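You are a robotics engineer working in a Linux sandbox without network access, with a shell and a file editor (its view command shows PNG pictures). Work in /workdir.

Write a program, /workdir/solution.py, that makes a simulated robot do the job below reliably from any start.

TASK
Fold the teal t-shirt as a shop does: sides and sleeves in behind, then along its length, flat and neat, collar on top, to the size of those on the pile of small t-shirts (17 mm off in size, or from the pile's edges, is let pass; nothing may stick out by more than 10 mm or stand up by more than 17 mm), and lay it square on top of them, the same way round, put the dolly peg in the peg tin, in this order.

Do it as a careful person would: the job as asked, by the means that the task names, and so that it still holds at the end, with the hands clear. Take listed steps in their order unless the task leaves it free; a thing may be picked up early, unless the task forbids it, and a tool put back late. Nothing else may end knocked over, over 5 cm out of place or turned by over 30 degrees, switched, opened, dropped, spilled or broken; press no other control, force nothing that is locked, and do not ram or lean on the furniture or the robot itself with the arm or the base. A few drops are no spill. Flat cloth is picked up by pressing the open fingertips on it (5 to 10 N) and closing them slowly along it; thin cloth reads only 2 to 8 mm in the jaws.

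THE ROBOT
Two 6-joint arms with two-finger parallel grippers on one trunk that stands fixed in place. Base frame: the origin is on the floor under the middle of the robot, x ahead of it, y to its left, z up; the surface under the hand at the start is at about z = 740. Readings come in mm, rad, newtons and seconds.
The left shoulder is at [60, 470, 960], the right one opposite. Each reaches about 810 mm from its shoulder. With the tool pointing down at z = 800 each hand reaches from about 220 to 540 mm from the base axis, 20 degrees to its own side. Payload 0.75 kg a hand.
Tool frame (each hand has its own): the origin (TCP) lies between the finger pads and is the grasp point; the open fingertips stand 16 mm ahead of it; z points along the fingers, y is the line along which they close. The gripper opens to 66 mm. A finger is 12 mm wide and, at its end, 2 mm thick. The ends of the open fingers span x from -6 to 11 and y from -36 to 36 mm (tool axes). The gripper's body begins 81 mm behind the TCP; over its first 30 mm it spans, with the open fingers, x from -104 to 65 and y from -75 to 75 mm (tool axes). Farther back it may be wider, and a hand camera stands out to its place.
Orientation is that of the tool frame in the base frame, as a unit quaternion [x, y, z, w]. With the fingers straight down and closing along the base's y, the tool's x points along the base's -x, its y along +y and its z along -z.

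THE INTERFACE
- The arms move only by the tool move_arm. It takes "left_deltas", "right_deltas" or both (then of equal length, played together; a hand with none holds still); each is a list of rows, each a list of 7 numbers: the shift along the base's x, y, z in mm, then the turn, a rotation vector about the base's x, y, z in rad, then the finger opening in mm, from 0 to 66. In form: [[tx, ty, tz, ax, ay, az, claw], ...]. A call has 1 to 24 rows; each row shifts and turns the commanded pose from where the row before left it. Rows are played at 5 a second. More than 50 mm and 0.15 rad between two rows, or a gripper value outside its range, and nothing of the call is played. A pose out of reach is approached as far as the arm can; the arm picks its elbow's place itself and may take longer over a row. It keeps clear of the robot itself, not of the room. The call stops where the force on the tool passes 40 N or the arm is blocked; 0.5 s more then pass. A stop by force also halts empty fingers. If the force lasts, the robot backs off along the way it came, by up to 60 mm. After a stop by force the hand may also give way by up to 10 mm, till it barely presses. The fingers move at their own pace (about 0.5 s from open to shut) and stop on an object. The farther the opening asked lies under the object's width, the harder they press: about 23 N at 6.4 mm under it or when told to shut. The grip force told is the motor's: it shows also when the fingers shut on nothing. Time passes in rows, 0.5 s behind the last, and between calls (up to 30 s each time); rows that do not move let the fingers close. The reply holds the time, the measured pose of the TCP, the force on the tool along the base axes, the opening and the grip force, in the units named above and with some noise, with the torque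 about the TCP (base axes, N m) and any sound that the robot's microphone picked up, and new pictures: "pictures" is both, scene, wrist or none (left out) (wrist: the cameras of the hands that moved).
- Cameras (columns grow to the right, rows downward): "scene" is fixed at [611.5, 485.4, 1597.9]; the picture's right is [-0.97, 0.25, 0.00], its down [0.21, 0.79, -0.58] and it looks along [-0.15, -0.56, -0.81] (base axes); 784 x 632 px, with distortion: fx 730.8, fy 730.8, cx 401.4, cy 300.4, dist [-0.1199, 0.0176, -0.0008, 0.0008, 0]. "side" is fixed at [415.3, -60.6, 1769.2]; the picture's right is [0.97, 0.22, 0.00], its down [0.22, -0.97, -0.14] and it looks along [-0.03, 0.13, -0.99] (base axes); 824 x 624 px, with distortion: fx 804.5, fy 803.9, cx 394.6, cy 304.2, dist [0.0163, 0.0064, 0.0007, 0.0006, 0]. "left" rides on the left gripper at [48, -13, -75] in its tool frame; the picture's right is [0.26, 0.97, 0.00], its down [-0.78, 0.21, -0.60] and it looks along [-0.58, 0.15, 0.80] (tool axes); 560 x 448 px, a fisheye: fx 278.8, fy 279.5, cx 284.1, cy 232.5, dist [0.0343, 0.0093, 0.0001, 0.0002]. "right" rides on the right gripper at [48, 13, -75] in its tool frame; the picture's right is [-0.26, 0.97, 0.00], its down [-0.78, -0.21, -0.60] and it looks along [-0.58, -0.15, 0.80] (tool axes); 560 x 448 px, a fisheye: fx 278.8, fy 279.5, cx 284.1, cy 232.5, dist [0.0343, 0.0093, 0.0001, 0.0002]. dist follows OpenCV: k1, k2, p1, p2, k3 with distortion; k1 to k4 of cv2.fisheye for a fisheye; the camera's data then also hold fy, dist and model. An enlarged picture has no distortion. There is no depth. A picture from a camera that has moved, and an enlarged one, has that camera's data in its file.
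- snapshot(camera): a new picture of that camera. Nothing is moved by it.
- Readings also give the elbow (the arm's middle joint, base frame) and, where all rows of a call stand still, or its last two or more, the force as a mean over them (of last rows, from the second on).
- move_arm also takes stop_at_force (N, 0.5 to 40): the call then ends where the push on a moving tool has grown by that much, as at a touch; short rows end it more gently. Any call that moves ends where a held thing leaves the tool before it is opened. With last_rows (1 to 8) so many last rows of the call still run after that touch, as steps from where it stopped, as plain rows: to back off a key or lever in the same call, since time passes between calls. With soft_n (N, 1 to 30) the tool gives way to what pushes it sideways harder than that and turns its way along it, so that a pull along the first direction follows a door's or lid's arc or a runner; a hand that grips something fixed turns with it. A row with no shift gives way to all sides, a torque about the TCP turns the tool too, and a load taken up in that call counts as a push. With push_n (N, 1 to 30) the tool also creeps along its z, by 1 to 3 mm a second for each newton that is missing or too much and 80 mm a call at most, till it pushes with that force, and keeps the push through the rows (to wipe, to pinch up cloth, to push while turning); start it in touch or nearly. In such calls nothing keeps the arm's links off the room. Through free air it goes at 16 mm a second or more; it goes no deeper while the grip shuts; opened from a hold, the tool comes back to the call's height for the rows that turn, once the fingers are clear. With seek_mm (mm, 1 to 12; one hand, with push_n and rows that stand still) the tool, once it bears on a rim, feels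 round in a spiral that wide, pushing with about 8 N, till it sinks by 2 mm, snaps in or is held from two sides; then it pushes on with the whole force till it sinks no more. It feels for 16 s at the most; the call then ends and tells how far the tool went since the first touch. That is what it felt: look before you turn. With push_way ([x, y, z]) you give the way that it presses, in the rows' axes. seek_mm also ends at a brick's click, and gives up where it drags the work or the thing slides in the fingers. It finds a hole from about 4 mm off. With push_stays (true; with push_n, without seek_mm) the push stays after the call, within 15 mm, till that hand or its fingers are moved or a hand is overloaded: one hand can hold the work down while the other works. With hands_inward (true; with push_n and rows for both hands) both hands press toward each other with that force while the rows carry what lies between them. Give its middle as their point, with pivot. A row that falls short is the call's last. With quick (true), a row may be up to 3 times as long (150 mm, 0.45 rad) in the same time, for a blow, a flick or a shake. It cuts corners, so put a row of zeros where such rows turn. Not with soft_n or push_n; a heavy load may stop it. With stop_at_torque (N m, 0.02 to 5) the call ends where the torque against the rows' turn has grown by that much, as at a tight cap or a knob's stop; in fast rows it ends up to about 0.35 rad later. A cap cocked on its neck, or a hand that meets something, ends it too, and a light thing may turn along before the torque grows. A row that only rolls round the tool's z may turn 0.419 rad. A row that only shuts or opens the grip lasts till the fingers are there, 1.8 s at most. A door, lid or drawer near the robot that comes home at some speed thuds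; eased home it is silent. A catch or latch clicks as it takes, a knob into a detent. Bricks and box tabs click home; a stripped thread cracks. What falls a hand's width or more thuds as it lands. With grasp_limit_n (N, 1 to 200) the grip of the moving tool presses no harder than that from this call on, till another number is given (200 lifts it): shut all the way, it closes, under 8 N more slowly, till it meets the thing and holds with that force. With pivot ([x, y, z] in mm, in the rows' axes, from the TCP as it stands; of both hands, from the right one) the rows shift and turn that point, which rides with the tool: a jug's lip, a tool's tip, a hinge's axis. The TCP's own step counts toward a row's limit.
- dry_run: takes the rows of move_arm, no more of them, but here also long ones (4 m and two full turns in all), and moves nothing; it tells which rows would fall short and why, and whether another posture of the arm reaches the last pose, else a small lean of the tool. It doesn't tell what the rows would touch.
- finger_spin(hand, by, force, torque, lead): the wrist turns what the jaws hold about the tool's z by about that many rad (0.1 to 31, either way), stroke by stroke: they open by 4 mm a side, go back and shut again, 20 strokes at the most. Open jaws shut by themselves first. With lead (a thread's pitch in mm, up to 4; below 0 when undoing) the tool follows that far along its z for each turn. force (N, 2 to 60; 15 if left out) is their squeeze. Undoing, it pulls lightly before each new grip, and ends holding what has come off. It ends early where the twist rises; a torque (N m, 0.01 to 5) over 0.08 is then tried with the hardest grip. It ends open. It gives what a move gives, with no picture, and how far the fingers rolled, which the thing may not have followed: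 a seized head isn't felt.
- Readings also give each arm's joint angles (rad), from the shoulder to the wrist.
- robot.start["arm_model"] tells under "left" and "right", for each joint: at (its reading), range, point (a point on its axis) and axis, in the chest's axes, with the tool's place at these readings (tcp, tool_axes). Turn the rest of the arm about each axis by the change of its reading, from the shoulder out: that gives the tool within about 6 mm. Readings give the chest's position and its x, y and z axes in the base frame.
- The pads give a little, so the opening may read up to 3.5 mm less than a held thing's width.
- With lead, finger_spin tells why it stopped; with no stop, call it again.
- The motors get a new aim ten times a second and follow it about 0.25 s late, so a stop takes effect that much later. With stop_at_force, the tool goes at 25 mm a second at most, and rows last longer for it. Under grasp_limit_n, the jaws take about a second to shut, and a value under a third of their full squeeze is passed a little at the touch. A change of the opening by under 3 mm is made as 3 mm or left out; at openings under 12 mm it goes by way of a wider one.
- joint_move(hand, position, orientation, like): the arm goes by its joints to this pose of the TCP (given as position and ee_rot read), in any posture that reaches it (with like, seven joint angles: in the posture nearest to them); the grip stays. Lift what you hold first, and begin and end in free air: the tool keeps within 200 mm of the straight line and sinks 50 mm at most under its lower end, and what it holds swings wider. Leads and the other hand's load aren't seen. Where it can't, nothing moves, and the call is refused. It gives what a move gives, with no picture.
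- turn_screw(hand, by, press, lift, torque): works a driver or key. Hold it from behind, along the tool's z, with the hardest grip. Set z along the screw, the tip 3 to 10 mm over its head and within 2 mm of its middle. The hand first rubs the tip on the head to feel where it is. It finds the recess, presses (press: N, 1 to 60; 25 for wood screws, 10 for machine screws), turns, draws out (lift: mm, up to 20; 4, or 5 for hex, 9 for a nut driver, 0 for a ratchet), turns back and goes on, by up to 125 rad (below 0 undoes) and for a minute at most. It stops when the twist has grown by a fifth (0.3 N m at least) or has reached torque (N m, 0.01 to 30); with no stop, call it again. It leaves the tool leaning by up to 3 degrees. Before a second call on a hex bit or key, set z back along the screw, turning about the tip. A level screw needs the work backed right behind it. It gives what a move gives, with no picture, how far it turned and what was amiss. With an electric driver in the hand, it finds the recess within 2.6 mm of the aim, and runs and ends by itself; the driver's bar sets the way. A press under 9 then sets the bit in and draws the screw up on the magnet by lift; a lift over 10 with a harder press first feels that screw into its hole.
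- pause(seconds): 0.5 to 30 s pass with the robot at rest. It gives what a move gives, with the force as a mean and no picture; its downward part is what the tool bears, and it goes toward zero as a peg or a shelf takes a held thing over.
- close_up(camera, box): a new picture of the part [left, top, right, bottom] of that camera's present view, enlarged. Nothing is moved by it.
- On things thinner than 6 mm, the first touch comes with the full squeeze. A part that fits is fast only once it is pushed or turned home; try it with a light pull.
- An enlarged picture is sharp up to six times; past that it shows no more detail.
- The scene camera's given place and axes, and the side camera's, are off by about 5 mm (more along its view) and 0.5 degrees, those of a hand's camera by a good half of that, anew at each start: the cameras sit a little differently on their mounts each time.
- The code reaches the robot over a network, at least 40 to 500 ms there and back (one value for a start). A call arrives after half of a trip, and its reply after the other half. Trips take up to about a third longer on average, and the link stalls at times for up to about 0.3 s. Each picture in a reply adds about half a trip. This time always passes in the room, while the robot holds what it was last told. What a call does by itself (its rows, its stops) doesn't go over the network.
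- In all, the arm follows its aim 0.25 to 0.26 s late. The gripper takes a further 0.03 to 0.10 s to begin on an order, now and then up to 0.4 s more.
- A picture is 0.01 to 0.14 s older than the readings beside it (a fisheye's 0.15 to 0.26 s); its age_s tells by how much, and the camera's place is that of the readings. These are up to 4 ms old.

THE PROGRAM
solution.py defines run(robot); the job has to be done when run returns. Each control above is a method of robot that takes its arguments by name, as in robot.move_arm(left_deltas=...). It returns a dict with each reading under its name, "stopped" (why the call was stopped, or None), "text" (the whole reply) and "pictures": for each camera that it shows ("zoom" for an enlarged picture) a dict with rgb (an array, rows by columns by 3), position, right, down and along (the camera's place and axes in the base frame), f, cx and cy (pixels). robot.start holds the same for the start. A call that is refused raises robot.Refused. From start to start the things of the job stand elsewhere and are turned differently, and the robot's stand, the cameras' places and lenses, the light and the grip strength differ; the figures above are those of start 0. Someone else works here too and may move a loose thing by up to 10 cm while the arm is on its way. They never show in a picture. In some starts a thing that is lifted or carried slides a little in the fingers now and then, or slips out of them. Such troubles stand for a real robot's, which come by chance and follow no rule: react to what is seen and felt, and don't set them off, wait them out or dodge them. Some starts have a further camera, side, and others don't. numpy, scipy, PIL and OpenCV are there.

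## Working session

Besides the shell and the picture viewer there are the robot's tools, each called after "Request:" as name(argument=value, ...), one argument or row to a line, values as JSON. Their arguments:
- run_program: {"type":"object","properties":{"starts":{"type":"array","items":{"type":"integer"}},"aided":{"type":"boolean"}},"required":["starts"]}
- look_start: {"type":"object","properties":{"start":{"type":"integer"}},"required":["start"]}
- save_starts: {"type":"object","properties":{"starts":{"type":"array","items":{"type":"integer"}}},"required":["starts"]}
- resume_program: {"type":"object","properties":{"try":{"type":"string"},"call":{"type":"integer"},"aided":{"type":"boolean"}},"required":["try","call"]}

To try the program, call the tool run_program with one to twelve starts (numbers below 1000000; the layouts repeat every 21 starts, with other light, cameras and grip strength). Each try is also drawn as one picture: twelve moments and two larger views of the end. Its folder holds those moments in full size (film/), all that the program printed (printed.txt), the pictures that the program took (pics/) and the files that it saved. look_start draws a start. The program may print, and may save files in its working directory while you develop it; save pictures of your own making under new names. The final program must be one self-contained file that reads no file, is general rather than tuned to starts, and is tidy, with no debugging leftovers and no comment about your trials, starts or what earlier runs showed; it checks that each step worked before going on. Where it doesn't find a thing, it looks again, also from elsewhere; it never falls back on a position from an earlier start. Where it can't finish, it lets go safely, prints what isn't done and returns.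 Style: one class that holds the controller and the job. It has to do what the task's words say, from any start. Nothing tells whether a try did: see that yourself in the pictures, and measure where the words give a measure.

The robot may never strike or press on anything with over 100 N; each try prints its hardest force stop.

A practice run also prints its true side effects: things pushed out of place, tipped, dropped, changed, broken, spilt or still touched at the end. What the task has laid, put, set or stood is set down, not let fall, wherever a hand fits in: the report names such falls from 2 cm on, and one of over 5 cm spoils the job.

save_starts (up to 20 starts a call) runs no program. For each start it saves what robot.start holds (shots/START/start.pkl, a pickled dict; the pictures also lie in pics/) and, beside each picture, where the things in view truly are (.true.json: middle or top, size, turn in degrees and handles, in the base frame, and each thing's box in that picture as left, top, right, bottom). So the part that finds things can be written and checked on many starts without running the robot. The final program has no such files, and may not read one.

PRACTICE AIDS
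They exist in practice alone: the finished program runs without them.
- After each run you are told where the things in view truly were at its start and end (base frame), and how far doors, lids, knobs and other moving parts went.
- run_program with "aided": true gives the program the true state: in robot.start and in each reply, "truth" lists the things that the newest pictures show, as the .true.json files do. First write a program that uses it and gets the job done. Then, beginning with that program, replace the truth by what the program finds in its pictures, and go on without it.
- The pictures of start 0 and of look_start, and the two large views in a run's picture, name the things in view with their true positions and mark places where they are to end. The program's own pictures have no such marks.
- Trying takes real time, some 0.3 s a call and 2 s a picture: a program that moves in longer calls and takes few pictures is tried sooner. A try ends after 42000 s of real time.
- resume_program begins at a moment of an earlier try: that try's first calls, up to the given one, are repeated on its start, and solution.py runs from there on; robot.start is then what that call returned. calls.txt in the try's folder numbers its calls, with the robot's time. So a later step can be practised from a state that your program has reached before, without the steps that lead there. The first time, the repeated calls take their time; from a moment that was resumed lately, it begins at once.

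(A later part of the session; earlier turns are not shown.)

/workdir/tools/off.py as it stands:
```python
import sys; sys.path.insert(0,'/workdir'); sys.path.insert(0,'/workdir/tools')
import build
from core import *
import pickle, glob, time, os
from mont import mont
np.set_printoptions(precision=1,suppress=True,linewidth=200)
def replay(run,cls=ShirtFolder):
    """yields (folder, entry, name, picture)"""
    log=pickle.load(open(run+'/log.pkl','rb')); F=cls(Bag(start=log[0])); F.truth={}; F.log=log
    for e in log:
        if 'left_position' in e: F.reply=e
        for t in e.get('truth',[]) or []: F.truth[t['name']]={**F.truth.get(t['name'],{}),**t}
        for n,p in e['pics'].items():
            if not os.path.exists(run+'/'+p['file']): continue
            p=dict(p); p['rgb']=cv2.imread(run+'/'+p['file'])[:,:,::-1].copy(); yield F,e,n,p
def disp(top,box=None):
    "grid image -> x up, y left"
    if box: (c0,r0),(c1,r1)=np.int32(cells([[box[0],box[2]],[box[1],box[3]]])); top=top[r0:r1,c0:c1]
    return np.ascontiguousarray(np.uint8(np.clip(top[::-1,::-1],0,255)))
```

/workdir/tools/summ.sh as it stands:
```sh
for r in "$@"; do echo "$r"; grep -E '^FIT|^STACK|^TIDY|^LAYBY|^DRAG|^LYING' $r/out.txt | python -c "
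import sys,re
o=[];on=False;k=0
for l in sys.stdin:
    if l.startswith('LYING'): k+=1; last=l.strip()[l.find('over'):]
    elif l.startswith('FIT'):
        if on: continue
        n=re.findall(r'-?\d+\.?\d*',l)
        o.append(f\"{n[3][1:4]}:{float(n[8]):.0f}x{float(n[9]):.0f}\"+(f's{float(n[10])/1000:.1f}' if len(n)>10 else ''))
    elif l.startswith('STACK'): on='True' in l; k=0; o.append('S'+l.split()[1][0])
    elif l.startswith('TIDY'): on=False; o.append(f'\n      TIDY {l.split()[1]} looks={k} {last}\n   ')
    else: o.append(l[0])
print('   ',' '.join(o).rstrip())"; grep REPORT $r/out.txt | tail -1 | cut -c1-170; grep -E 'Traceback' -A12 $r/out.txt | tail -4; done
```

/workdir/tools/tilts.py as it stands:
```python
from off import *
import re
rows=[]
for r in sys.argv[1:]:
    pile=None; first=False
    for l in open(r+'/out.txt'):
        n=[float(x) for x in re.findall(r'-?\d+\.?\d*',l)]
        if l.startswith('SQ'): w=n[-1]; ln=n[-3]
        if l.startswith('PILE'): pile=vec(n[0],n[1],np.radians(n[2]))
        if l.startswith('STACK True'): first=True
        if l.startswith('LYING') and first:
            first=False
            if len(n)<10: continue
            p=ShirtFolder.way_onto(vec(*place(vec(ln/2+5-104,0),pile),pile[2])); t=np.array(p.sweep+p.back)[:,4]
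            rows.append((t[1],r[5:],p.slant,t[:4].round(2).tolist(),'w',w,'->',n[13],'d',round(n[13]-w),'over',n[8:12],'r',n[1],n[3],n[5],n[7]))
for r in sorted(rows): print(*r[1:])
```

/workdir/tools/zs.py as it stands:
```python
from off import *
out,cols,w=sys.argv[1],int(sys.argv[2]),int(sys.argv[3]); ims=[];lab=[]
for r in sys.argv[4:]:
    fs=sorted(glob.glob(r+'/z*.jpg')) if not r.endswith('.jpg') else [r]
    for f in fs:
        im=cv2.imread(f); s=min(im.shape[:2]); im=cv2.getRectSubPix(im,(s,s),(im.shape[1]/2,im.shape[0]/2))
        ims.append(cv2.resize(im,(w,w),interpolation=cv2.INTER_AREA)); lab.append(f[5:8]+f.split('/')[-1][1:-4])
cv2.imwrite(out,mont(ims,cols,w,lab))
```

```bash
cd /workdir; bash tools/summ.sh runs/055_*; PYTHONPATH=$PYTHONPATH:/workdir python tools/tilts.py runs/055_*; rm -f a.png; fs=""; for r in runs/055_*; do fs="$fs $(ls $r/z*.jpg | grep -E 'folded|on1\.' | tail -2) $(ls $r/z*_on*.jpg | tail -1)"; done; python tools/zs.py a.png 9 215 $fs
```

```text
runs/055_start187
    .23:186x262s0.0 L .73:393x403s2.5 L .92:432x414s5.1 .94:433x316 .94:432x185 .92:232x189 .92:233x188 ST 
      TIDY True looks=4 over [-4.8  2.6  3.6 -0.9] size [224.8 187.7] 0.948
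REPORT on4 com [-7.  3.] neck [107.  -6.] [[-102, -82], [87, -93], [105, 83], [-104, 77]] z 13.0 37.0 slab [545.0, -500.0] -81.0
runs/055_start188
    .23:198x260s0.0 L .79:387x400s2.9 L .91:428x369s3.3 L .91:424x379s3.4 .92:432x294 .92:428x209 .85:238x215 .84:241x214 ST 
      TIDY True looks=3 over [-8.4 -0.9 -3.6 -0.7] size [214.8 183.8] 0.923
REPORT on3 com [-0.  5.] neck [102. -13.] [[-98, -77], [120, -66], [92, 87], [-96, 78]] z 14.0 39.0 slab [347.0, -707.0] -82.0
runs/055_start195
    .24:207x242s0.0 L .73:399x391s1.6 L .91:430x433s5.1 .90:428x294 .90:426x186 .93:227x187 .92:230x192 ST 
      TIDY False looks=9 over [-0.1  4.5  4.1 15.3] size [230.  205.8] 0.899
REPORT on9 com [-9.  2.] neck [105.  -4.] [[-114, -80], [96, -98], [83, 101], [-102, 81]] z 11.0 31.0 slab [541.0, -505.0] -107.0
runs/055_start198
    .23:262x183s0.0 D .24:242x222s0.0 L .76:403x404s1.8 L .94:424x437s5.9 .94:430x332 .92:428x179 .95:226x184 .94:228x184 ST 
      TIDY True looks=4 over [-4.2  4.5 -1.2 -2. ] size [220.4 188.7] 0.947
REPORT on4 com [-6. -3.] neck [104.  -2.] [[-99, -79], [86, -96], [93, 90], [-109, 66]] z 13.0 37.0 slab [514.0, -644.0] -115.0
runs/055_start216
    .23:215x235s0.0 L .74:415x365s0.7 L .92:434x378s3.9 L .92:435x377s4.1 .94:447x307 .96:444x191 .85:225x212 .84:228x218 ST 
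      TIDY True looks=4 over [-2.3  0.3 -0.2  1. ] size [223.3 186.8] 0.948
REPORT on4 com [-10.   1.] neck [105.   8.] [[-104, -79], [95, -90], [92, 91], [-103, 85]] z 12.0 31.0 slab [541.0, -505.0] -107.0
runs/055_start370
    .22:180x263s0.0 D .21:186x234s0.0 L .68:379x369s1.3 L .88:425x382s2.5 L .91:423x394s4.2 .91:410x305 .89:420x178 .88:234x193 .88:237x193 ST 
      TIDY True looks=5 over [-5.9  2.1  7.9 -4.2] size [228.  184.1] 0.939
REPORT on5 com [-7.  2.] neck [112.  -0.] [[-105, -80], [90, -94], [105, 62], [-110, 77]] z 13.0 39.0 slab [737.0, -241.0] -50.0
runs/055_start391
    .21:232x198s0.0 D .22:189x242s0.0 L .76:388x404s2.9 L .91:434x382s2.7 L .91:419x404s4.4 .92:420x314 .89:412x202 .83:240x203 .81:245x200 ST 
      TIDY False looks=15 over [ 9.7 -8.4  8.5  0.8] size [242.4 179.2] 0.850
REPORT on15 com [-6.  8.] neck [109.   4.] [[-103, -64], [116, -72], [95, 77], [-127, 62]] z 12.0 35.0 slab [737.0, -241.0] -50.0
runs/055_start412
    .22:185x260s0.0 D .22:252x194s0.0 L .77:406x400s2.9 L .93:430x413s4.5 .92:420x326 .87:421x181 .88:235x198 .88:241x197 ST 
      TIDY True looks=8 over [0.7 0.4 4.6 0. ] size [230.5 183.8] 0.931
REPORT on8 com [-15.  -1.] neck [95. -0.] [[-108, -93], [93, -88], [89, 61], [-117, 66]] z 13.0 41.0 slab [736.0, -241.0] -50.0
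runs/055_start433
    .21:194x238s0.0 D .21:202x209s0.0 L .74:389x376s1.5 L .92:427x402s4.6 .91:420x306 .93:422x184 .92:229x187 .89:236x190 ST 
      TIDY False looks=6 over [ 4.2 10.2  7.5  3.8] size [236.2 199.9] 0.890
REPORT on6 com [-10.   3.] neck [107.  16.] [[-106, -67], [83, -101], [96, 80], [-118, 74]] z 12.0 39.0 slab [738.0, -241.0] -50.0
runs/055_start454
    .22:237x203s0.0 D .22:231x208s0.0 L .75:406x351s1.2 L .93:436x414s5.8 .93:437x319 .91:427x194 .84:237x215 .84:239x217 ST 
      TIDY True looks=5 over [1.6 5.3 7.  3.9] size [234.2 196.4] 0.903
REPORT on5 com [-18.   2.] neck [102.  -1.] [[-116, -89], [100, -88], [87, 68], [-114, 84]] z 13.0 35.0 slab [738.0, -241.0] -50.0
runs/055_start475
    .22:190x242s0.0 D .22:246x179s0.0 L .72:399x390s2.5 L .91:426x398s4.3 .92:420x299 .91:425x199 .82:235x215 .81:243x220 ST 
      TIDY True looks=9 over [ 3.4 -5.   1.4  2.2] size [221.6 187.4] 0.932
REPORT on9 com [-8.  5.] neck [101.   9.] [[-100, -78], [118, -47], [87, 91], [-123, 60]] z 13.0 39.0 slab [738.0, -241.0] -50.0
runs/055_start496
    
055_start433 0.7 [-0.68, -0.86, -0.76, -0.9] w 182.4 -> 203.1 d 21 over [4.2, 8.7, 0.4, 5.8] r 6.0 6.0 -4.0 -5.0
055_start370 0.7 [-0.62, -0.8, -0.7, -0.9] w 184.1 -> 187.3 d 3 over [-10.5, 8.2, 0.8, -3.9] r -9.0 -9.0 0.0 -1.0
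055_start391 0.7 [-0.62, -0.8, -0.7, -0.9] w 191.6 -> 185.6 d -6 over [13.1, -0.5, -7.2, -7.0] r 5.0 6.0 -15.0 -16.0
055_start412 0.7 [-0.62, -0.8, -0.7, -0.9] w 187.4 -> 184.8 d -3 over [0.0, 2.0, -2.9, -3.4] r 2.0 3.0 -9.0 -10.0
055_start454 0.7 [-0.62, -0.8, -0.7, -0.9] w 203.2 -> 190.1 d -13 over [-1.3, 12.3, 3.2, -9.8] r -8.0 -8.0 -13.0 -13.0
055_start475 0.7 [-0.62, -0.8, -0.7, -0.9] w 205.0 -> 186.0 d -19 over [9.3, -5.5, -4.0, -0.8] r 12.0 14.0 -13.0 -15.0
055_start187 0 [-0.2, -0.2, -0.4, -0.9] w 183.0 -> 184.9 d 2 over [-6.1, 3.3, -11.3, -3.9] r -3.0 -3.0 -1.0 -1.0
055_start188 0 [-0.2, -0.2, -0.4, -0.9] w 199.5 -> 183.8 d -16 over [-7.7, -3.3, -8.0, 1.2] r 2.0 2.0 2.0 2.0
055_start195 0 [-0.2, -0.2, -0.4, -0.9] w 185.3 -> 205.7 d 20 over [4.7, 6.2, 0.7, 15.4] r -5.0 -5.0 9.0 8.0
055_start198 0 [-0.2, -0.2, -0.4, -0.9] w 179.9 -> 186.9 d 7 over [-6.5, 9.3, -12.8, -5.3] r -11.0 -11.0 -1.0 -1.0
055_start216 0 [-0.2, -0.2, -0.4, -0.9] w 207.1 -> 184.3 d -23 over [0.3, 2.5, -2.4, -2.0] r -4.0 -4.0 1.0 1.0ls: cannot access 'runs/055_start496/z*_on*.jpg': No such file or directory
```

View /workdir/a.png

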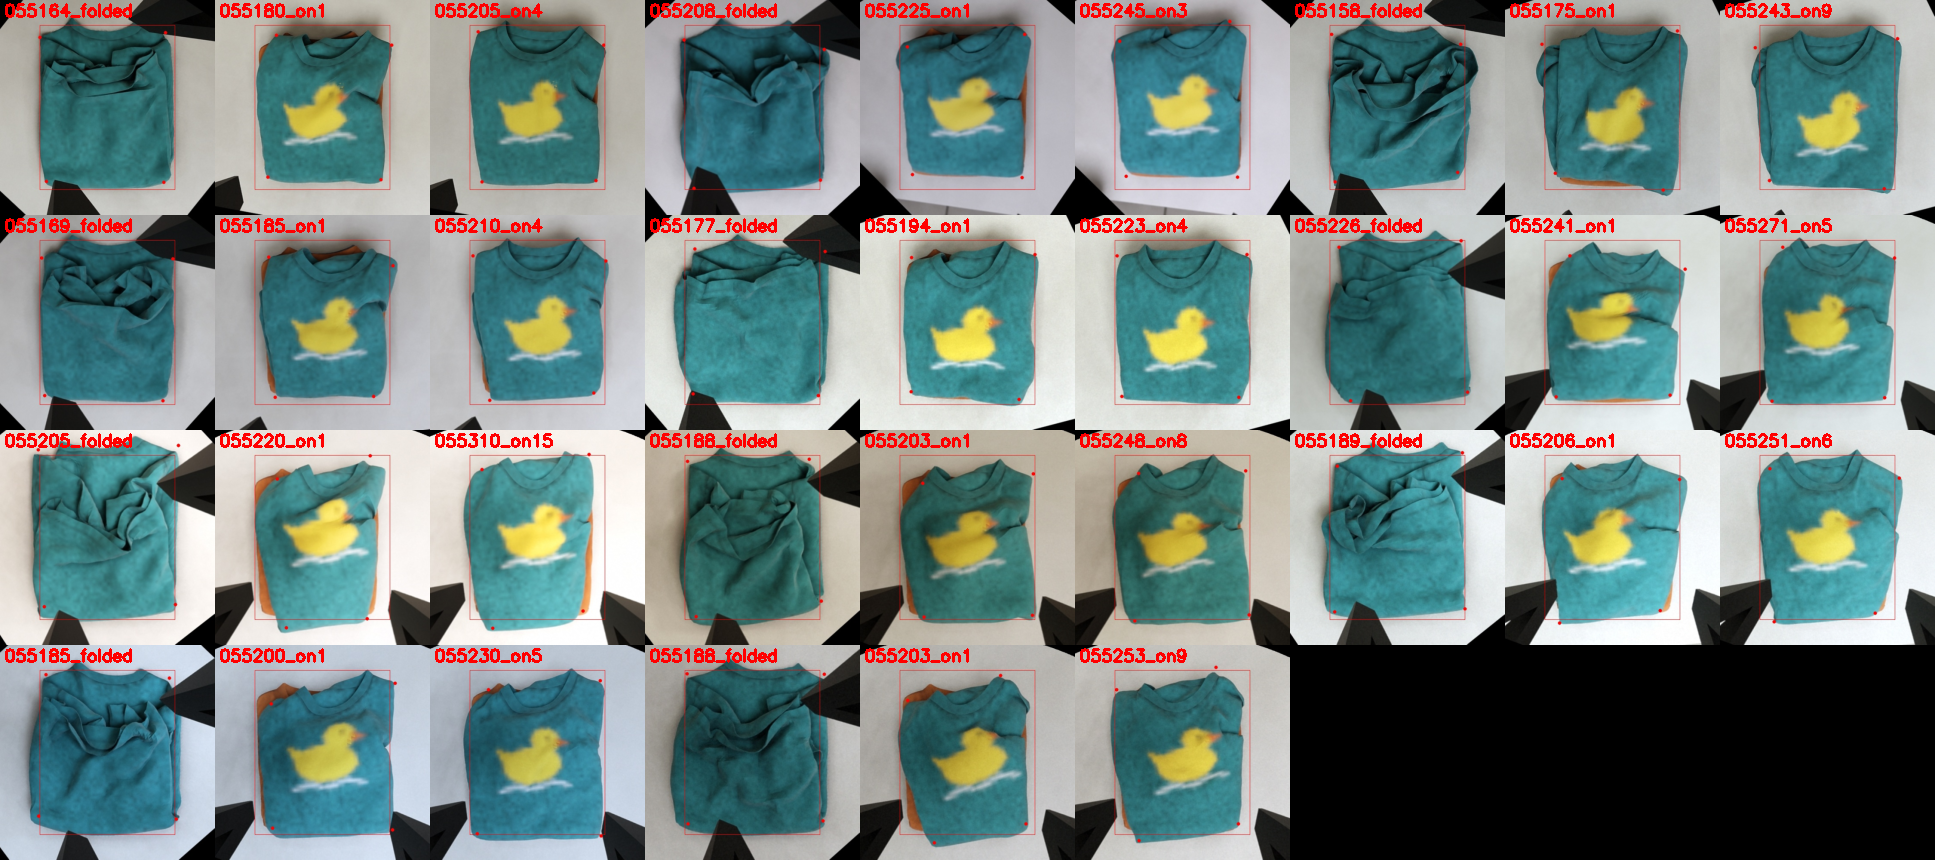

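```bash
cd /workdir; cp -r src src_old55; ls runs/055_start496 | head -50; cat runs/055_start496/printed.txt | tail -30; cat runs/055_start496/out.txt | tail -120
```

```text
calls.txt
film
film.png
log.pkl
out.txt
p000_left.jpg
p000_right.jpg
p000_scene.jpg
p000_side.jpg
p002_scene.jpg
p003_side.jpg
p005_left.jpg
p006_right.jpg
p008_left.jpg
p009_right.jpg
p012_left.jpg
p013_right.jpg
p016_left.jpg
p018_left.jpg
p020_left.jpg
p022_right.jpg
p024_right.jpg
p026_right.jpg
p028_right.jpg
p030_right.jpg
p032_left.jpg
p039_left.jpg
p041_left.jpg
p043_right.jpg
p048_left.jpg
p050_left.jpg
p051_right.jpg
p054_left.jpg
p056_left.jpg
p059_right.jpg
p062_right.jpg
p065_left.jpg
p067_left.jpg
p074_left.jpg
p076_left.jpg
p077_left.jpg
p079_left.jpg
pics
printed.txt
solution.py
z060_end.jpg
z063_end.jpg
Not done (fold and stack): the peg is out of reach
Not done (put peg in tin): the peg is out of reach
#1 move/<genexpr> t=3.4 real=2 l:[ 299.  471. 1080.] t0.0 e=[-1.  1. -0.] Fz=-6 g=66.0 r:[ 299. -469. 1077.] t0.0 e=[-1.  1. -3.] Fz=-6 g=66.0
#4 move/<genexpr> t=9.2 real=3 l:[ 402.  556. 1209.] t0.2 e=[ 2. -0. -1.] Fz=-11 g=66.0 r:[ 402. -557. 1209.] t0.2 e=[ 2. -1. -1.] Fz=-12 g=66.0
#7 move/<genexpr> t=13.6 real=2 l:[ 463.  215. 1156.] t0.4 e=[ 3. -0. -4.] Fz=-7 g=66.0 r:[ 461. -214. 1159.] t0.4 e=[ 1.  1. -1.] Fz=-8 g=66.0
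#10 move/<genexpr> t=19.0 real=3 l:[ 417.  197. 1150.] t0.1 e=[39. 12. 10.] Fz=-9 g=66.0 r:[ 419. -199. 1149.] t0.1 e=[ 41. -14.   9.] Fz=-10 g=66.0
#11 move/<genexpr> t=22.8 real=2 l:[ 377.  184. 1141.] t0.1 e=[-1. -1.  1.] Fz=-4 g=66.0 r:[ 379. -184. 1141.] t0.1 e=[1. 1. 1.] Fz=-5 g=66.0
#14 move/<genexpr> t=28.4 real=3 l:[ 327.  230. 1068.] t0.1 e=[ 49. -46.  74.] Fz=5 g=66.0 r:[ 340. -327. 1111.] t0.0 e=[ 40. 143.  31.] Fz=6 g=66.0
#15 move/<genexpr> t=32.0 real=3 l:[276. 276. 995.] t0.1 e=[-1.  0.  1.] Fz=4 g=66.0 r:[ 301. -470. 1080.] t0.0 e=[1. 0. 0.] Fz=6 g=66.0
#17 move/<genexpr> t=35.2 real=2 l:[227. 104. 947.] t0.1 e=[-1.  0.  1.] Fz=-2 g=66.0
#19 move/<genexpr> t=38.6 real=2 l:[242. 111. 857.] t0.1 e=[0. 1. 0.] Fz=4 g=66.0
#21 move/<genexpr> t=44.1 real=4 l:[ 300.  470. 1083.] t0.0 e=[-0.  0.  3.] Fz=-6 g=66.0 r:[273.  58. 941.] t0.3 e=[-1. -1. -0.] Fz=-4 g=66.0
#23 move/<genexpr> t=47.9 real=2 r:[242.  89. 855.] t0.1 e=[-1. -1. -1.] Fz=4 g=66.0
#25 move/<genexpr> t=50.6 real=2 r:[256. 145. 959.] t0.6 e=[-2. -1. -2.] Fz=1 g=66.0
#27 move/<genexpr> t=55.9 real=3 r:[ 635. -447. 1043.] t0.8 e=[ 3.  1. -0.] Fz=-5 g=66.0
#29 move/<genexpr> t=59.4 real=2 r:[ 592. -283. 1099.] t0.5 e=[ 1.  3. -1.] Fz=-9 g=66.0
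#31 move/<genexpr> t=76.5 real=8 l:[268. 274. 992.] t0.1 e=[-3. -0. -2.] Fz=4 g=66.0 r:[ 301. -470. 1080.] t0.0 e=[ 1. -0. -0.] Fz=4 g=66.0
#33 move/<genexpr> t=80.9 real=2 l:[265. 303. 816.] t0.0 e=[0. 1. 1.] Fz=3 g=35.9
#34 move/<genexpr> t=83.2 real=2 l:[266. 304. 770.] t0.0 e=[ 1.  1. -0.] Fz=12 g=2.6
#35 move/<genexpr> t=86.4 real=3 l:[537. 509. 782.] t0.0 e=[-3.  0. -2.] Fz=0 g=2.6
#36 move/<genexpr> t=87.8 real=1 l:[540. 510. 770.] t0.0 e=[-0.  1.  0.] Fz=2 g=2.6
#37 move/<genexpr> t=89.9 real=1 l:[540. 509. 837.] t0.0 e=[-0.  0.  2.] Fz=-6 g=15.6
#38 move/<genexpr> t=91.9 real=1 l:[518. 460. 997.] t0.1 e=[ 1. -0.  3.] Fz=-6 g=65.8
#40 move/<genexpr> t=98.9 real=3 l:[235. 110. 856.] t0.1 e=[-0.  2. -0.] Fz=5 g=65.8
#42 move/<genexpr> t=103.9 real=2 l:[ 302.  468. 1080.] t0.0 e=[ 2. -2.  0.] Fz=-7 g=65.8 r:[233.  84. 853.] t0.1 e=[-4. -3. -4.] Fz=2 g=66.0
#44 move/<genexpr> t=107.9 real=2 r:[240.  94. 790.] t0.3 e=[ 0. -4.  1.] Fz=2 g=35.9
#45 move/<genexpr> t=110.2 real=1 r:[244.  95. 746.] t0.3 e=[ 4. -2.  2.] Fz=6 g=0.0
#46 move/<genexpr> t=112.5 real=2 r:[244.  98. 810.] t0.3 e=[4. 0. 1.] Fz=-5 g=13.0
#47 move/<genexpr> t=117.7 real=3 l:[234. 109. 855.] t0.1 e=[-1.  1. -1.] Fz=3 g=65.8 r:[ 301. -470. 1082.] t0.0 e=[1. 0. 2.] Fz=-7 g=66.0
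#49 move/<genexpr> t=124.0 real=3 l:[ 379.  185. 1138.] t0.1 e=[ 1.  0. -2.] Fz=-9 g=65.8 r:[ 378. -185. 1141.] t0.1 e=[-0.  0.  1.] Fz=-10 g=66.0
#52 move/<genexpr> t=129.2 real=2 l:[ 307.  187. 1005.] t0.1 e=[ 68.  -2. 148.] Fz=4 g=65.8 r:[ 340. -327. 1111.] t0.0 e=[ 40. 143.  31.] Fz=6 g=66.0
#53 move/<genexpr> t=132.7 real=2 l:[239. 189. 855.] t0.1 e=[-1.  0. -1.] Fz=5 g=65.8 r:[ 300. -470. 1081.] t0.0 e=[0. 0. 1.] Fz=5 g=66.0
#55 move/<genexpr> t=135.8 real=2 l:[242. 193. 857.] t0.1 e=[-1.  0.  1.] Fz=3 g=65.8
#57 move/<genexpr> t=141.3 real=3 l:[ 298.  474. 1070.] t0.0 e=[ -2.   4. -10.] Fz=-6 g=65.8 r:[ 298. -469. 1082.] t0.0 e=[-2.  1.  2.] Fz=-6 g=66.0
#58 move/<genexpr> t=144.8 real=2 r:[ 641. -418.  939.] t0.8 e=[-1. -1. -1.] Fz=-2 g=66.0
#61 move/<genexpr> t=149.9 real=2 r:[ 552. -158.  937.] t0.8 e=[-4.  1. -3.] Fz=-1 g=66.0
#64 move/<genexpr> t=154.8 real=2 l:[514. 461. 993.] t0.1 e=[ 0. -2. -1.] Fz=-4 g=65.8 r:[ 298. -469. 1080.] t0.0 e=[-2.  1.  0.] Fz=-6 g=66.0
#66 move/<genexpr> t=157.1 real=1 l:[515. 461. 993.] t0.1 e=[ 0. -2. -1.] Fz=-2 g=65.8
#68 move/<genexpr> t=160.2 real=1 l:[537. 510. 812.] t0.0 e=[-1. -1. -3.] Fz=4 g=35.9
#69 move/<genexpr> t=162.6 real=2 l:[535. 512. 768.] t0.0 e=[-3.  0. -2.] Fz=5 g=2.6
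#70 move/<genexpr> t=166.8 real=4 l:[265. 304. 880.] t0.0 e=[-0.  2.  0.] Fz=-1 g=2.6
#71 move/<genexpr> t=169.8 real=3 l:[265. 304. 774.] t0.0 e=[0. 1. 4.] Fz=16 g=3.1
#72 move/<genexpr> t=171.6 real=2 l:[265. 304. 835.] t0.0 e=[0. 1. 0.] Fz=-6 g=16.1
#73 move/<genexpr> t=174.9 real=2 l:[269. 274. 996.] t0.1 e=[-1. -0.  2.] Fz=-6 g=66.0
#75 move/<genexpr> t=177.1 real=1 l:[274. 277. 997.] t0.1 e=[-0.  0.  3.] Fz=-4 g=66.0
#78 move/<genexpr> t=180.7 real=1 l:[244. 195. 857.] t0.1 e=[1. 3. 0.] Fz=4 g=66.0
#80 move/<genexpr> t=186.3 real=3 l:[ 298.  470. 1073.] t0.0 e=[-2.  0. -7.] Fz=-7 g=66.0 r:[ 302. -471. 1086.] t0.0 e=[ 2. -1.  6.] Fz=-7 g=66.0
#81 move/<genexpr> t=187.9 real=1 l:[ 299.  471. 1077.] t0.0 e=[-1.  1. -3.] Fz=-5 g=66.0 r:[ 302. -471. 1086.] t0.0 e=[ 2. -1.  6.] Fz=2 g=66.0
```

```bash
cd /workdir; cat src/d_things.py
```

```text
    # ---- Looking

    @staticmethod
    def own(hand, pose):
        """A pose of the right hand, mirrored for the left."""
        return vec(*pose, 0) * (vec(1, -1, 1, -1, 1, -1, 1) if hand == "left" else 1)

    def route(self, goals, grip, height=TABLE + 130):
        """A plan that takes empty hands over the things to these poses, one after the other if they would meet."""
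        plan = {}
        for hand, goal in goals.items():
            up, over = self.arms[hand].pose.copy(), goal.copy()
            up[2], over[2] = max(up[2], height), max(over[2], height)
            plan[hand] = [up, (over, grip), goal]
        for first in (None, *HANDS):
            ways = {h: [self.between(h, plan[h][0], plan[h][1][0], np.clip(2 * t - (h != first), 0, 1) if first else t)
                        for t in np.linspace(0.1, 0.9, 9)] for h in plan}
            if len(plan) < 2 or min(clearance(dict(zip(ways, poses))) for poses in zip(*ways.values())) > 5:
                break
        if first:
            plan = {h: [p[0], p[1], None, p[2]] if h == first else [p[0], None, p[1], p[2]] for h, p in plan.items()}
        return plan

    def travel(self, goals, grip=None):
        """Take empty hands to these poses, and the other hand out of their way. Returns whether they got there."""
        goals = dict(goals)
        for hand in HANDS:
            if hand not in goals and (self.arms[hand].pose[1] * SIDE[hand] < 400 or self.arms[hand].pose[2] < 1000):
                goals[hand] = self.own(hand, REST)
        for _ in range(2):
            if not goals or self.move(self.route(goals, grip)):
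                for hand in goals:
                    self.learn(hand)
                return True
            for hand in goals:
                self.retreat(hand)
        return False

    def retreat(self, hand):
        """After a move that was cut short, bring an empty hand back to its rest by its joints."""
        if self.tip(hand)[2] < TABLE + 120:
            self.move({hand: [self.arms[hand].pose + raised(90)]})
        tcp, axes = tool_frame(self.own(hand, REST))
        with suppress(self.robot.Refused):
            self.reply = self.robot.joint_move(hand=hand, position=tcp.tolist(), like=self.robot.start[hand + "_joint angles"],
                                               orientation=Rotation.from_matrix(axes).as_quat().tolist())
            self.take_stock(hand, [self.own(hand, REST)])

    def look_from(self, goals):
        self.travel(goals, 66)
        return [self.view(hand) for hand in goals]

    def look_at(self, hand, point, distance, aside=0.0):
        """A view of a point, with the fingers aimed at it from a distance; None if it is too far off."""
        heading = outward(hand, point) + aside
        for tilt in np.arange(0.1, 1.0, 0.05):
            pose = make_pose(point + distance * vec(*(-np.sin(tilt) * way(heading)), np.cos(tilt)), heading, tilt)
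            if reachable(hand, pose, 0.6):
                return self.look_from({hand: pose})[0]
        return None

    def survey(self):
        """Look the table over, calibrate, and find the table's edges and the things on it."""
        self.travel({}, 66)
        views = [self.view(name) for name in self.robot.start["pictures"] if name not in HANDS]
        for pose in (WIDE, ACROSS, OVER):
            views += self.look_from({hand: self.own(hand, pose) for hand in HANDS})
        self.calibrate(views)
        for hand, names in (("left", ("tin", "peg")), ("right", ("peg", "tin", "pile"))):
            for name in names:
                if name in self.things:
                    point = vec(*self.things[name][:2], THINGS[name].z)
                    views += [self.look_at(hand, point, *how) for how in CLOSE_LOOKS[name]]
        views = [view for view in views if view]
        self.calibrate(views)
        cloth = cloth_map(views[:8])
        if cloth is None:
            raise Unfinished("the teal t-shirt is not in sight")
        self.cloth = cloth
        self.room = table_room(views, self.keep_out() < 0)
        for name in THINGS:
            if name not in self.things:
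                self.locate(name)

    def nearer_hand(self, point):
        return min(HANDS, key=lambda hand: norm(point[:2] - SHOULDER[hand][:2]))

    def sight(self, name, views):
        """Take a thing's place from the views, if they show it. Returns whether they show all of it."""
        found = [s for view in views if view for s in sightings(view, name) if sample(self.room, s.at[None, :2])[0] > -20]
        if not found:
            return False
        best = max(found, key=lambda s: (s.whole, s.seen[1].mean()))
        at = best.at
        if best.whole:
            at = least_squares(lambda at: sighting_error(best, name, at), at, x_scale=(10, 10, 0.1)).x
        before = self.things.get(name, at)[2]
        self.things[name] = vec(*at[:2], before + wrap(at[2] - before, np.pi))
        return best.whole

    def locate(self, name, hand=None):
        """Look at a thing from close by; where it is not where it was, search the table for it."""
        distance, searches = CLOSE_LOOKS[name][-1][0], [OVER, WIDE, ACROSS]
        for attempt in range(12):
            before = self.things.get(name)
            if before is not None:
                point = vec(*before[:2], THINGS[name].z)
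                eye = hand if hand and attempt < 6 else self.nearer_hand(point)
                view = self.look_at(eye, point, distance + 30 * (attempt // 3), (0, 0.6, -0.6)[attempt % 3])
                if self.sight(name, [view]) and norm(self.things[name][:2] - before[:2]) < 35:
                    return self.things[name]
            if self.things.get(name) is before:
                self.sight(name, self.look_from({h: self.own(h, searches[attempt % 3]) for h in HANDS}))
        raise Unfinished(f"the {name} cannot be found")

    # ---- The tin and the peg

    def keep_out(self, without=None):
        """Distance of each cell from the other things on the table."""
        taken = self.cloth.mask.copy() if self.cloth else np.zeros(GRID.shape[:2], bool)
        for name, at in self.things.items():
            if name != without:
                taken |= draw(cv2.convexHull(np.float32(place(THINGS[name].skin, at)[:, :2]))[:, 0])
        return -depth_in(taken)

    def free_places(self, name, room, toward, pull):
        """Places (x, y, turn) where the thing stands on the table, best first: with most room, and near a point."""
        spots = GRID[::10, ::10].reshape(-1, 2)
        spots = spots[np.min([norm(spots - SHOULDER[hand][:2]) for hand in HANDS], axis=0) < 800]
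        room, skin = np.minimum(room, self.keep_out(name) - 35), THINGS[name].skin[:16, :2]
        places, scores = [], []
        for angle in np.arange(12) * np.pi / 12:
            points = spots[:, None] + place(skin, vec(0, 0, angle))
            stands = sample(self.room, points).min(1) > 10
            places.append(np.c_[spots, np.full(len(spots), angle)][stands])
            scores.append((np.minimum(sample(room, points).min(1), 60) - pull * norm(spots - toward))[stands])
        best = np.vstack(places)[np.argsort(-np.concatenate(scores))[:1500]]
        return [at + vec(0, 0, half) for at in best for half in (0, np.pi)]

    def carrying(self, name, start, goals, hands=HANDS):
        """How one hand can take the thing at start and set it down level at the first goal that allows it."""
        grasps = []
        for hand in hands:
            for x, y, z, along, penalty in GRASPS[name]:
                for heading, skew, tilt in product(along + vec(0, np.pi), (0, -0.25, 0.25), np.arange(0, 0.85, 0.1)):
                    grasp = Bag(hand=hand, tip=vec(x, y, TABLE + z), heading=heading, tilt=tilt)
                    grasp.take = holding(grasp, start, skew)
                    if grasp.take is not None:
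                        grasp.cost = penalty + tilt + 3 * abs(skew) + 0.3 * abs(grasp.take[3] - outward(hand, grasp.take))
                        grasps.append(grasp)
        grasps.sort(key=lambda grasp: grasp.cost)
        for goal in goals:
            for grasp in grasps:
                grasp.put, grasp.goal = holding(grasp, goal), goal
                if grasp.put is not None:
                    return grasp
        return None

    def carry(self, name, grasp, rise=0.0):
        """Take the thing and set it down rise above the table. Returns whether it was held all the way."""
        hand, (low, high) = grasp.hand, GRIPPED[name]
        take, put = (pose + raised(self.arms[hand].floor - TABLE - 2) for pose in (grasp.take, grasp.put))
        self.travel({hand: take + raised(45)}, 36)
        if not (self.move({hand: [take, (None, 0)]}, step=15) and low < self.gap(hand) < high):
            self.let_go(hand, take[2])
            return False
        self.homes.setdefault(name, self.things[name])
        held = unplace(place(THINGS[name].skin, self.things[name])[:, :2], take[[0, 1, 3]])
        swept = np.vstack([place(held, pose[[0, 1, 3]]) for pose in np.linspace(take, put, 25)[1:]])
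        lift = raised(14 if sample(self.keep_out(name), swept).min() > 5 else 70 if rise else 110)
        if not (self.move({hand: [take + lift, put + lift]}, step=35) and self.gap(hand) > low):
            self.things[name] = vec(*self.tip(hand)[:2], self.things[name][2] + self.arms[hand].pose[3] - take[3])
            self.let_go(hand, take[2] + rise)
            return False
        self.things[name] = grasp.goal
        self.let_go(hand, put[2] + rise)
        return True

    def let_go(self, hand, z):
        """Lower what the hand may still hold to the height z, open, and rise."""
        pose = self.arms[hand].pose.copy()
        if self.gap(hand) > 0.7:
            pose[2] = z
            self.move({hand: [pose]}, step=12)
        self.move({hand: [(None, min(self.gap(hand) + 13, 40)), pose + raised(65)]}, step=25)

    def bring(self, name, goals, rise=0.0):
        """One try at bringing the thing to one of the goals; if no hand can, to where both hands reach it."""
        at = self.locate(name)
        grasp = self.carrying(name, at, goals)
        if grasp is None:
            relays = self.free_places(name, self.room, vec(370, 0), 0.25)[:300]
            grasp, rise = self.carrying(name, at, (relay for relay in relays if self.carrying(name, relay, goals[:20]))), 0.0
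        if grasp is None:
            raise Unfinished(f"the {name} is out of reach")
        if grasp.hand != self.nearer_hand(at):
            grasp = self.carrying(name, self.locate(name, grasp.hand), [grasp.goal], [grasp.hand])
        return grasp is not None and self.carry(name, grasp, rise)

    def well_in_reach(self, name, at):
        """Whether the thing could be taken up again from this place, even if it were pushed a little farther."""
        hand = self.nearer_hand(at)
        pushed = at + vec(*(25 * way(outward(hand, at))), 0)
        return self.carrying(name, pushed, [pushed], [hand]) is not None

    def clear_away(self, name):
        """Set the thing aside if it lies where the shirt is to be folded."""
        away = -depth_in(draw(place(WORK_AREA, self.bench)) | self.way_to_pile())
        goals = self.free_places(name, np.minimum(away, 2 * self.room), vec(560, 400), 0.06)
        goals = list(islice((at for at in goals if self.well_in_reach(name, at)), 200)) or goals
        enough = min(0, sample(away, place(THINGS[name].skin, goals[-1])).min()) - 12
        for _ in range(7):
            if sample(away, place(THINGS[name].skin, self.things[name])).min() > enough:
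                return
            self.bring(name, goals)
            self.locate(name)
        raise Unfinished(f"the {name} could not be set aside")

    def way_to_pile(self):
        """The cells over which the heap and the pile travel to the bench."""
        ends = np.vstack([self.cloth.outline, place(FOLDED * 1.3, self.things["pile"]), place(STRIP, self.bench)])
        return draw(cv2.convexHull(np.float32(ends))[:, 0])

    def put_tin_back(self):
        """Bring the tin back to where it stood; a little nearer if that is at the end of the arm's reach."""
        if "tin" not in self.homes:
            return
        home = self.homes["tin"]
        toward = SHOULDER[self.nearer_hand(home)][:2] - home[:2]
        home = home + vec(*(unit(toward) * np.clip(norm(toward) - 675, 0, 20)), 0)
        for _ in range(7):
            at = self.locate("tin")
            if norm(at[:2] - home[:2]) < 20 and abs(wrap(at[2] - home[2])) < 0.3:
                return
            self.bring("tin", [home + vec(0, 0, skew) for skew in (0, -0.2, 0.2)])
        raise Unfinished("the tin could not be put back")

    def peg_in_tin(self):
        """Whether the peg is seen on the tin's floor."""
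        hand = self.nearer_hand(self.things["tin"])
        floor = draw(place(rounded_box(144, 94, 15, (0,)), self.locate("tin", hand)))
        view = self.view(hand)
        return (from_above(view, view.masks.peg & view.free, TABLE + 10)[floor] > 0.5).sum() * CELL ** 2 > 450

    def put_peg_in_tin(self):
        for _ in range(7):
            if self.peg_in_tin():
                return
            tin = self.things["tin"]
            self.bring("peg", [vec(*place(vec(0, aside), tin), tin[2] + skew + half) for aside, skew in BERTHS
                               for half in (0, np.pi)], 5)
        raise Unfinished("the peg is not in the tin")
```

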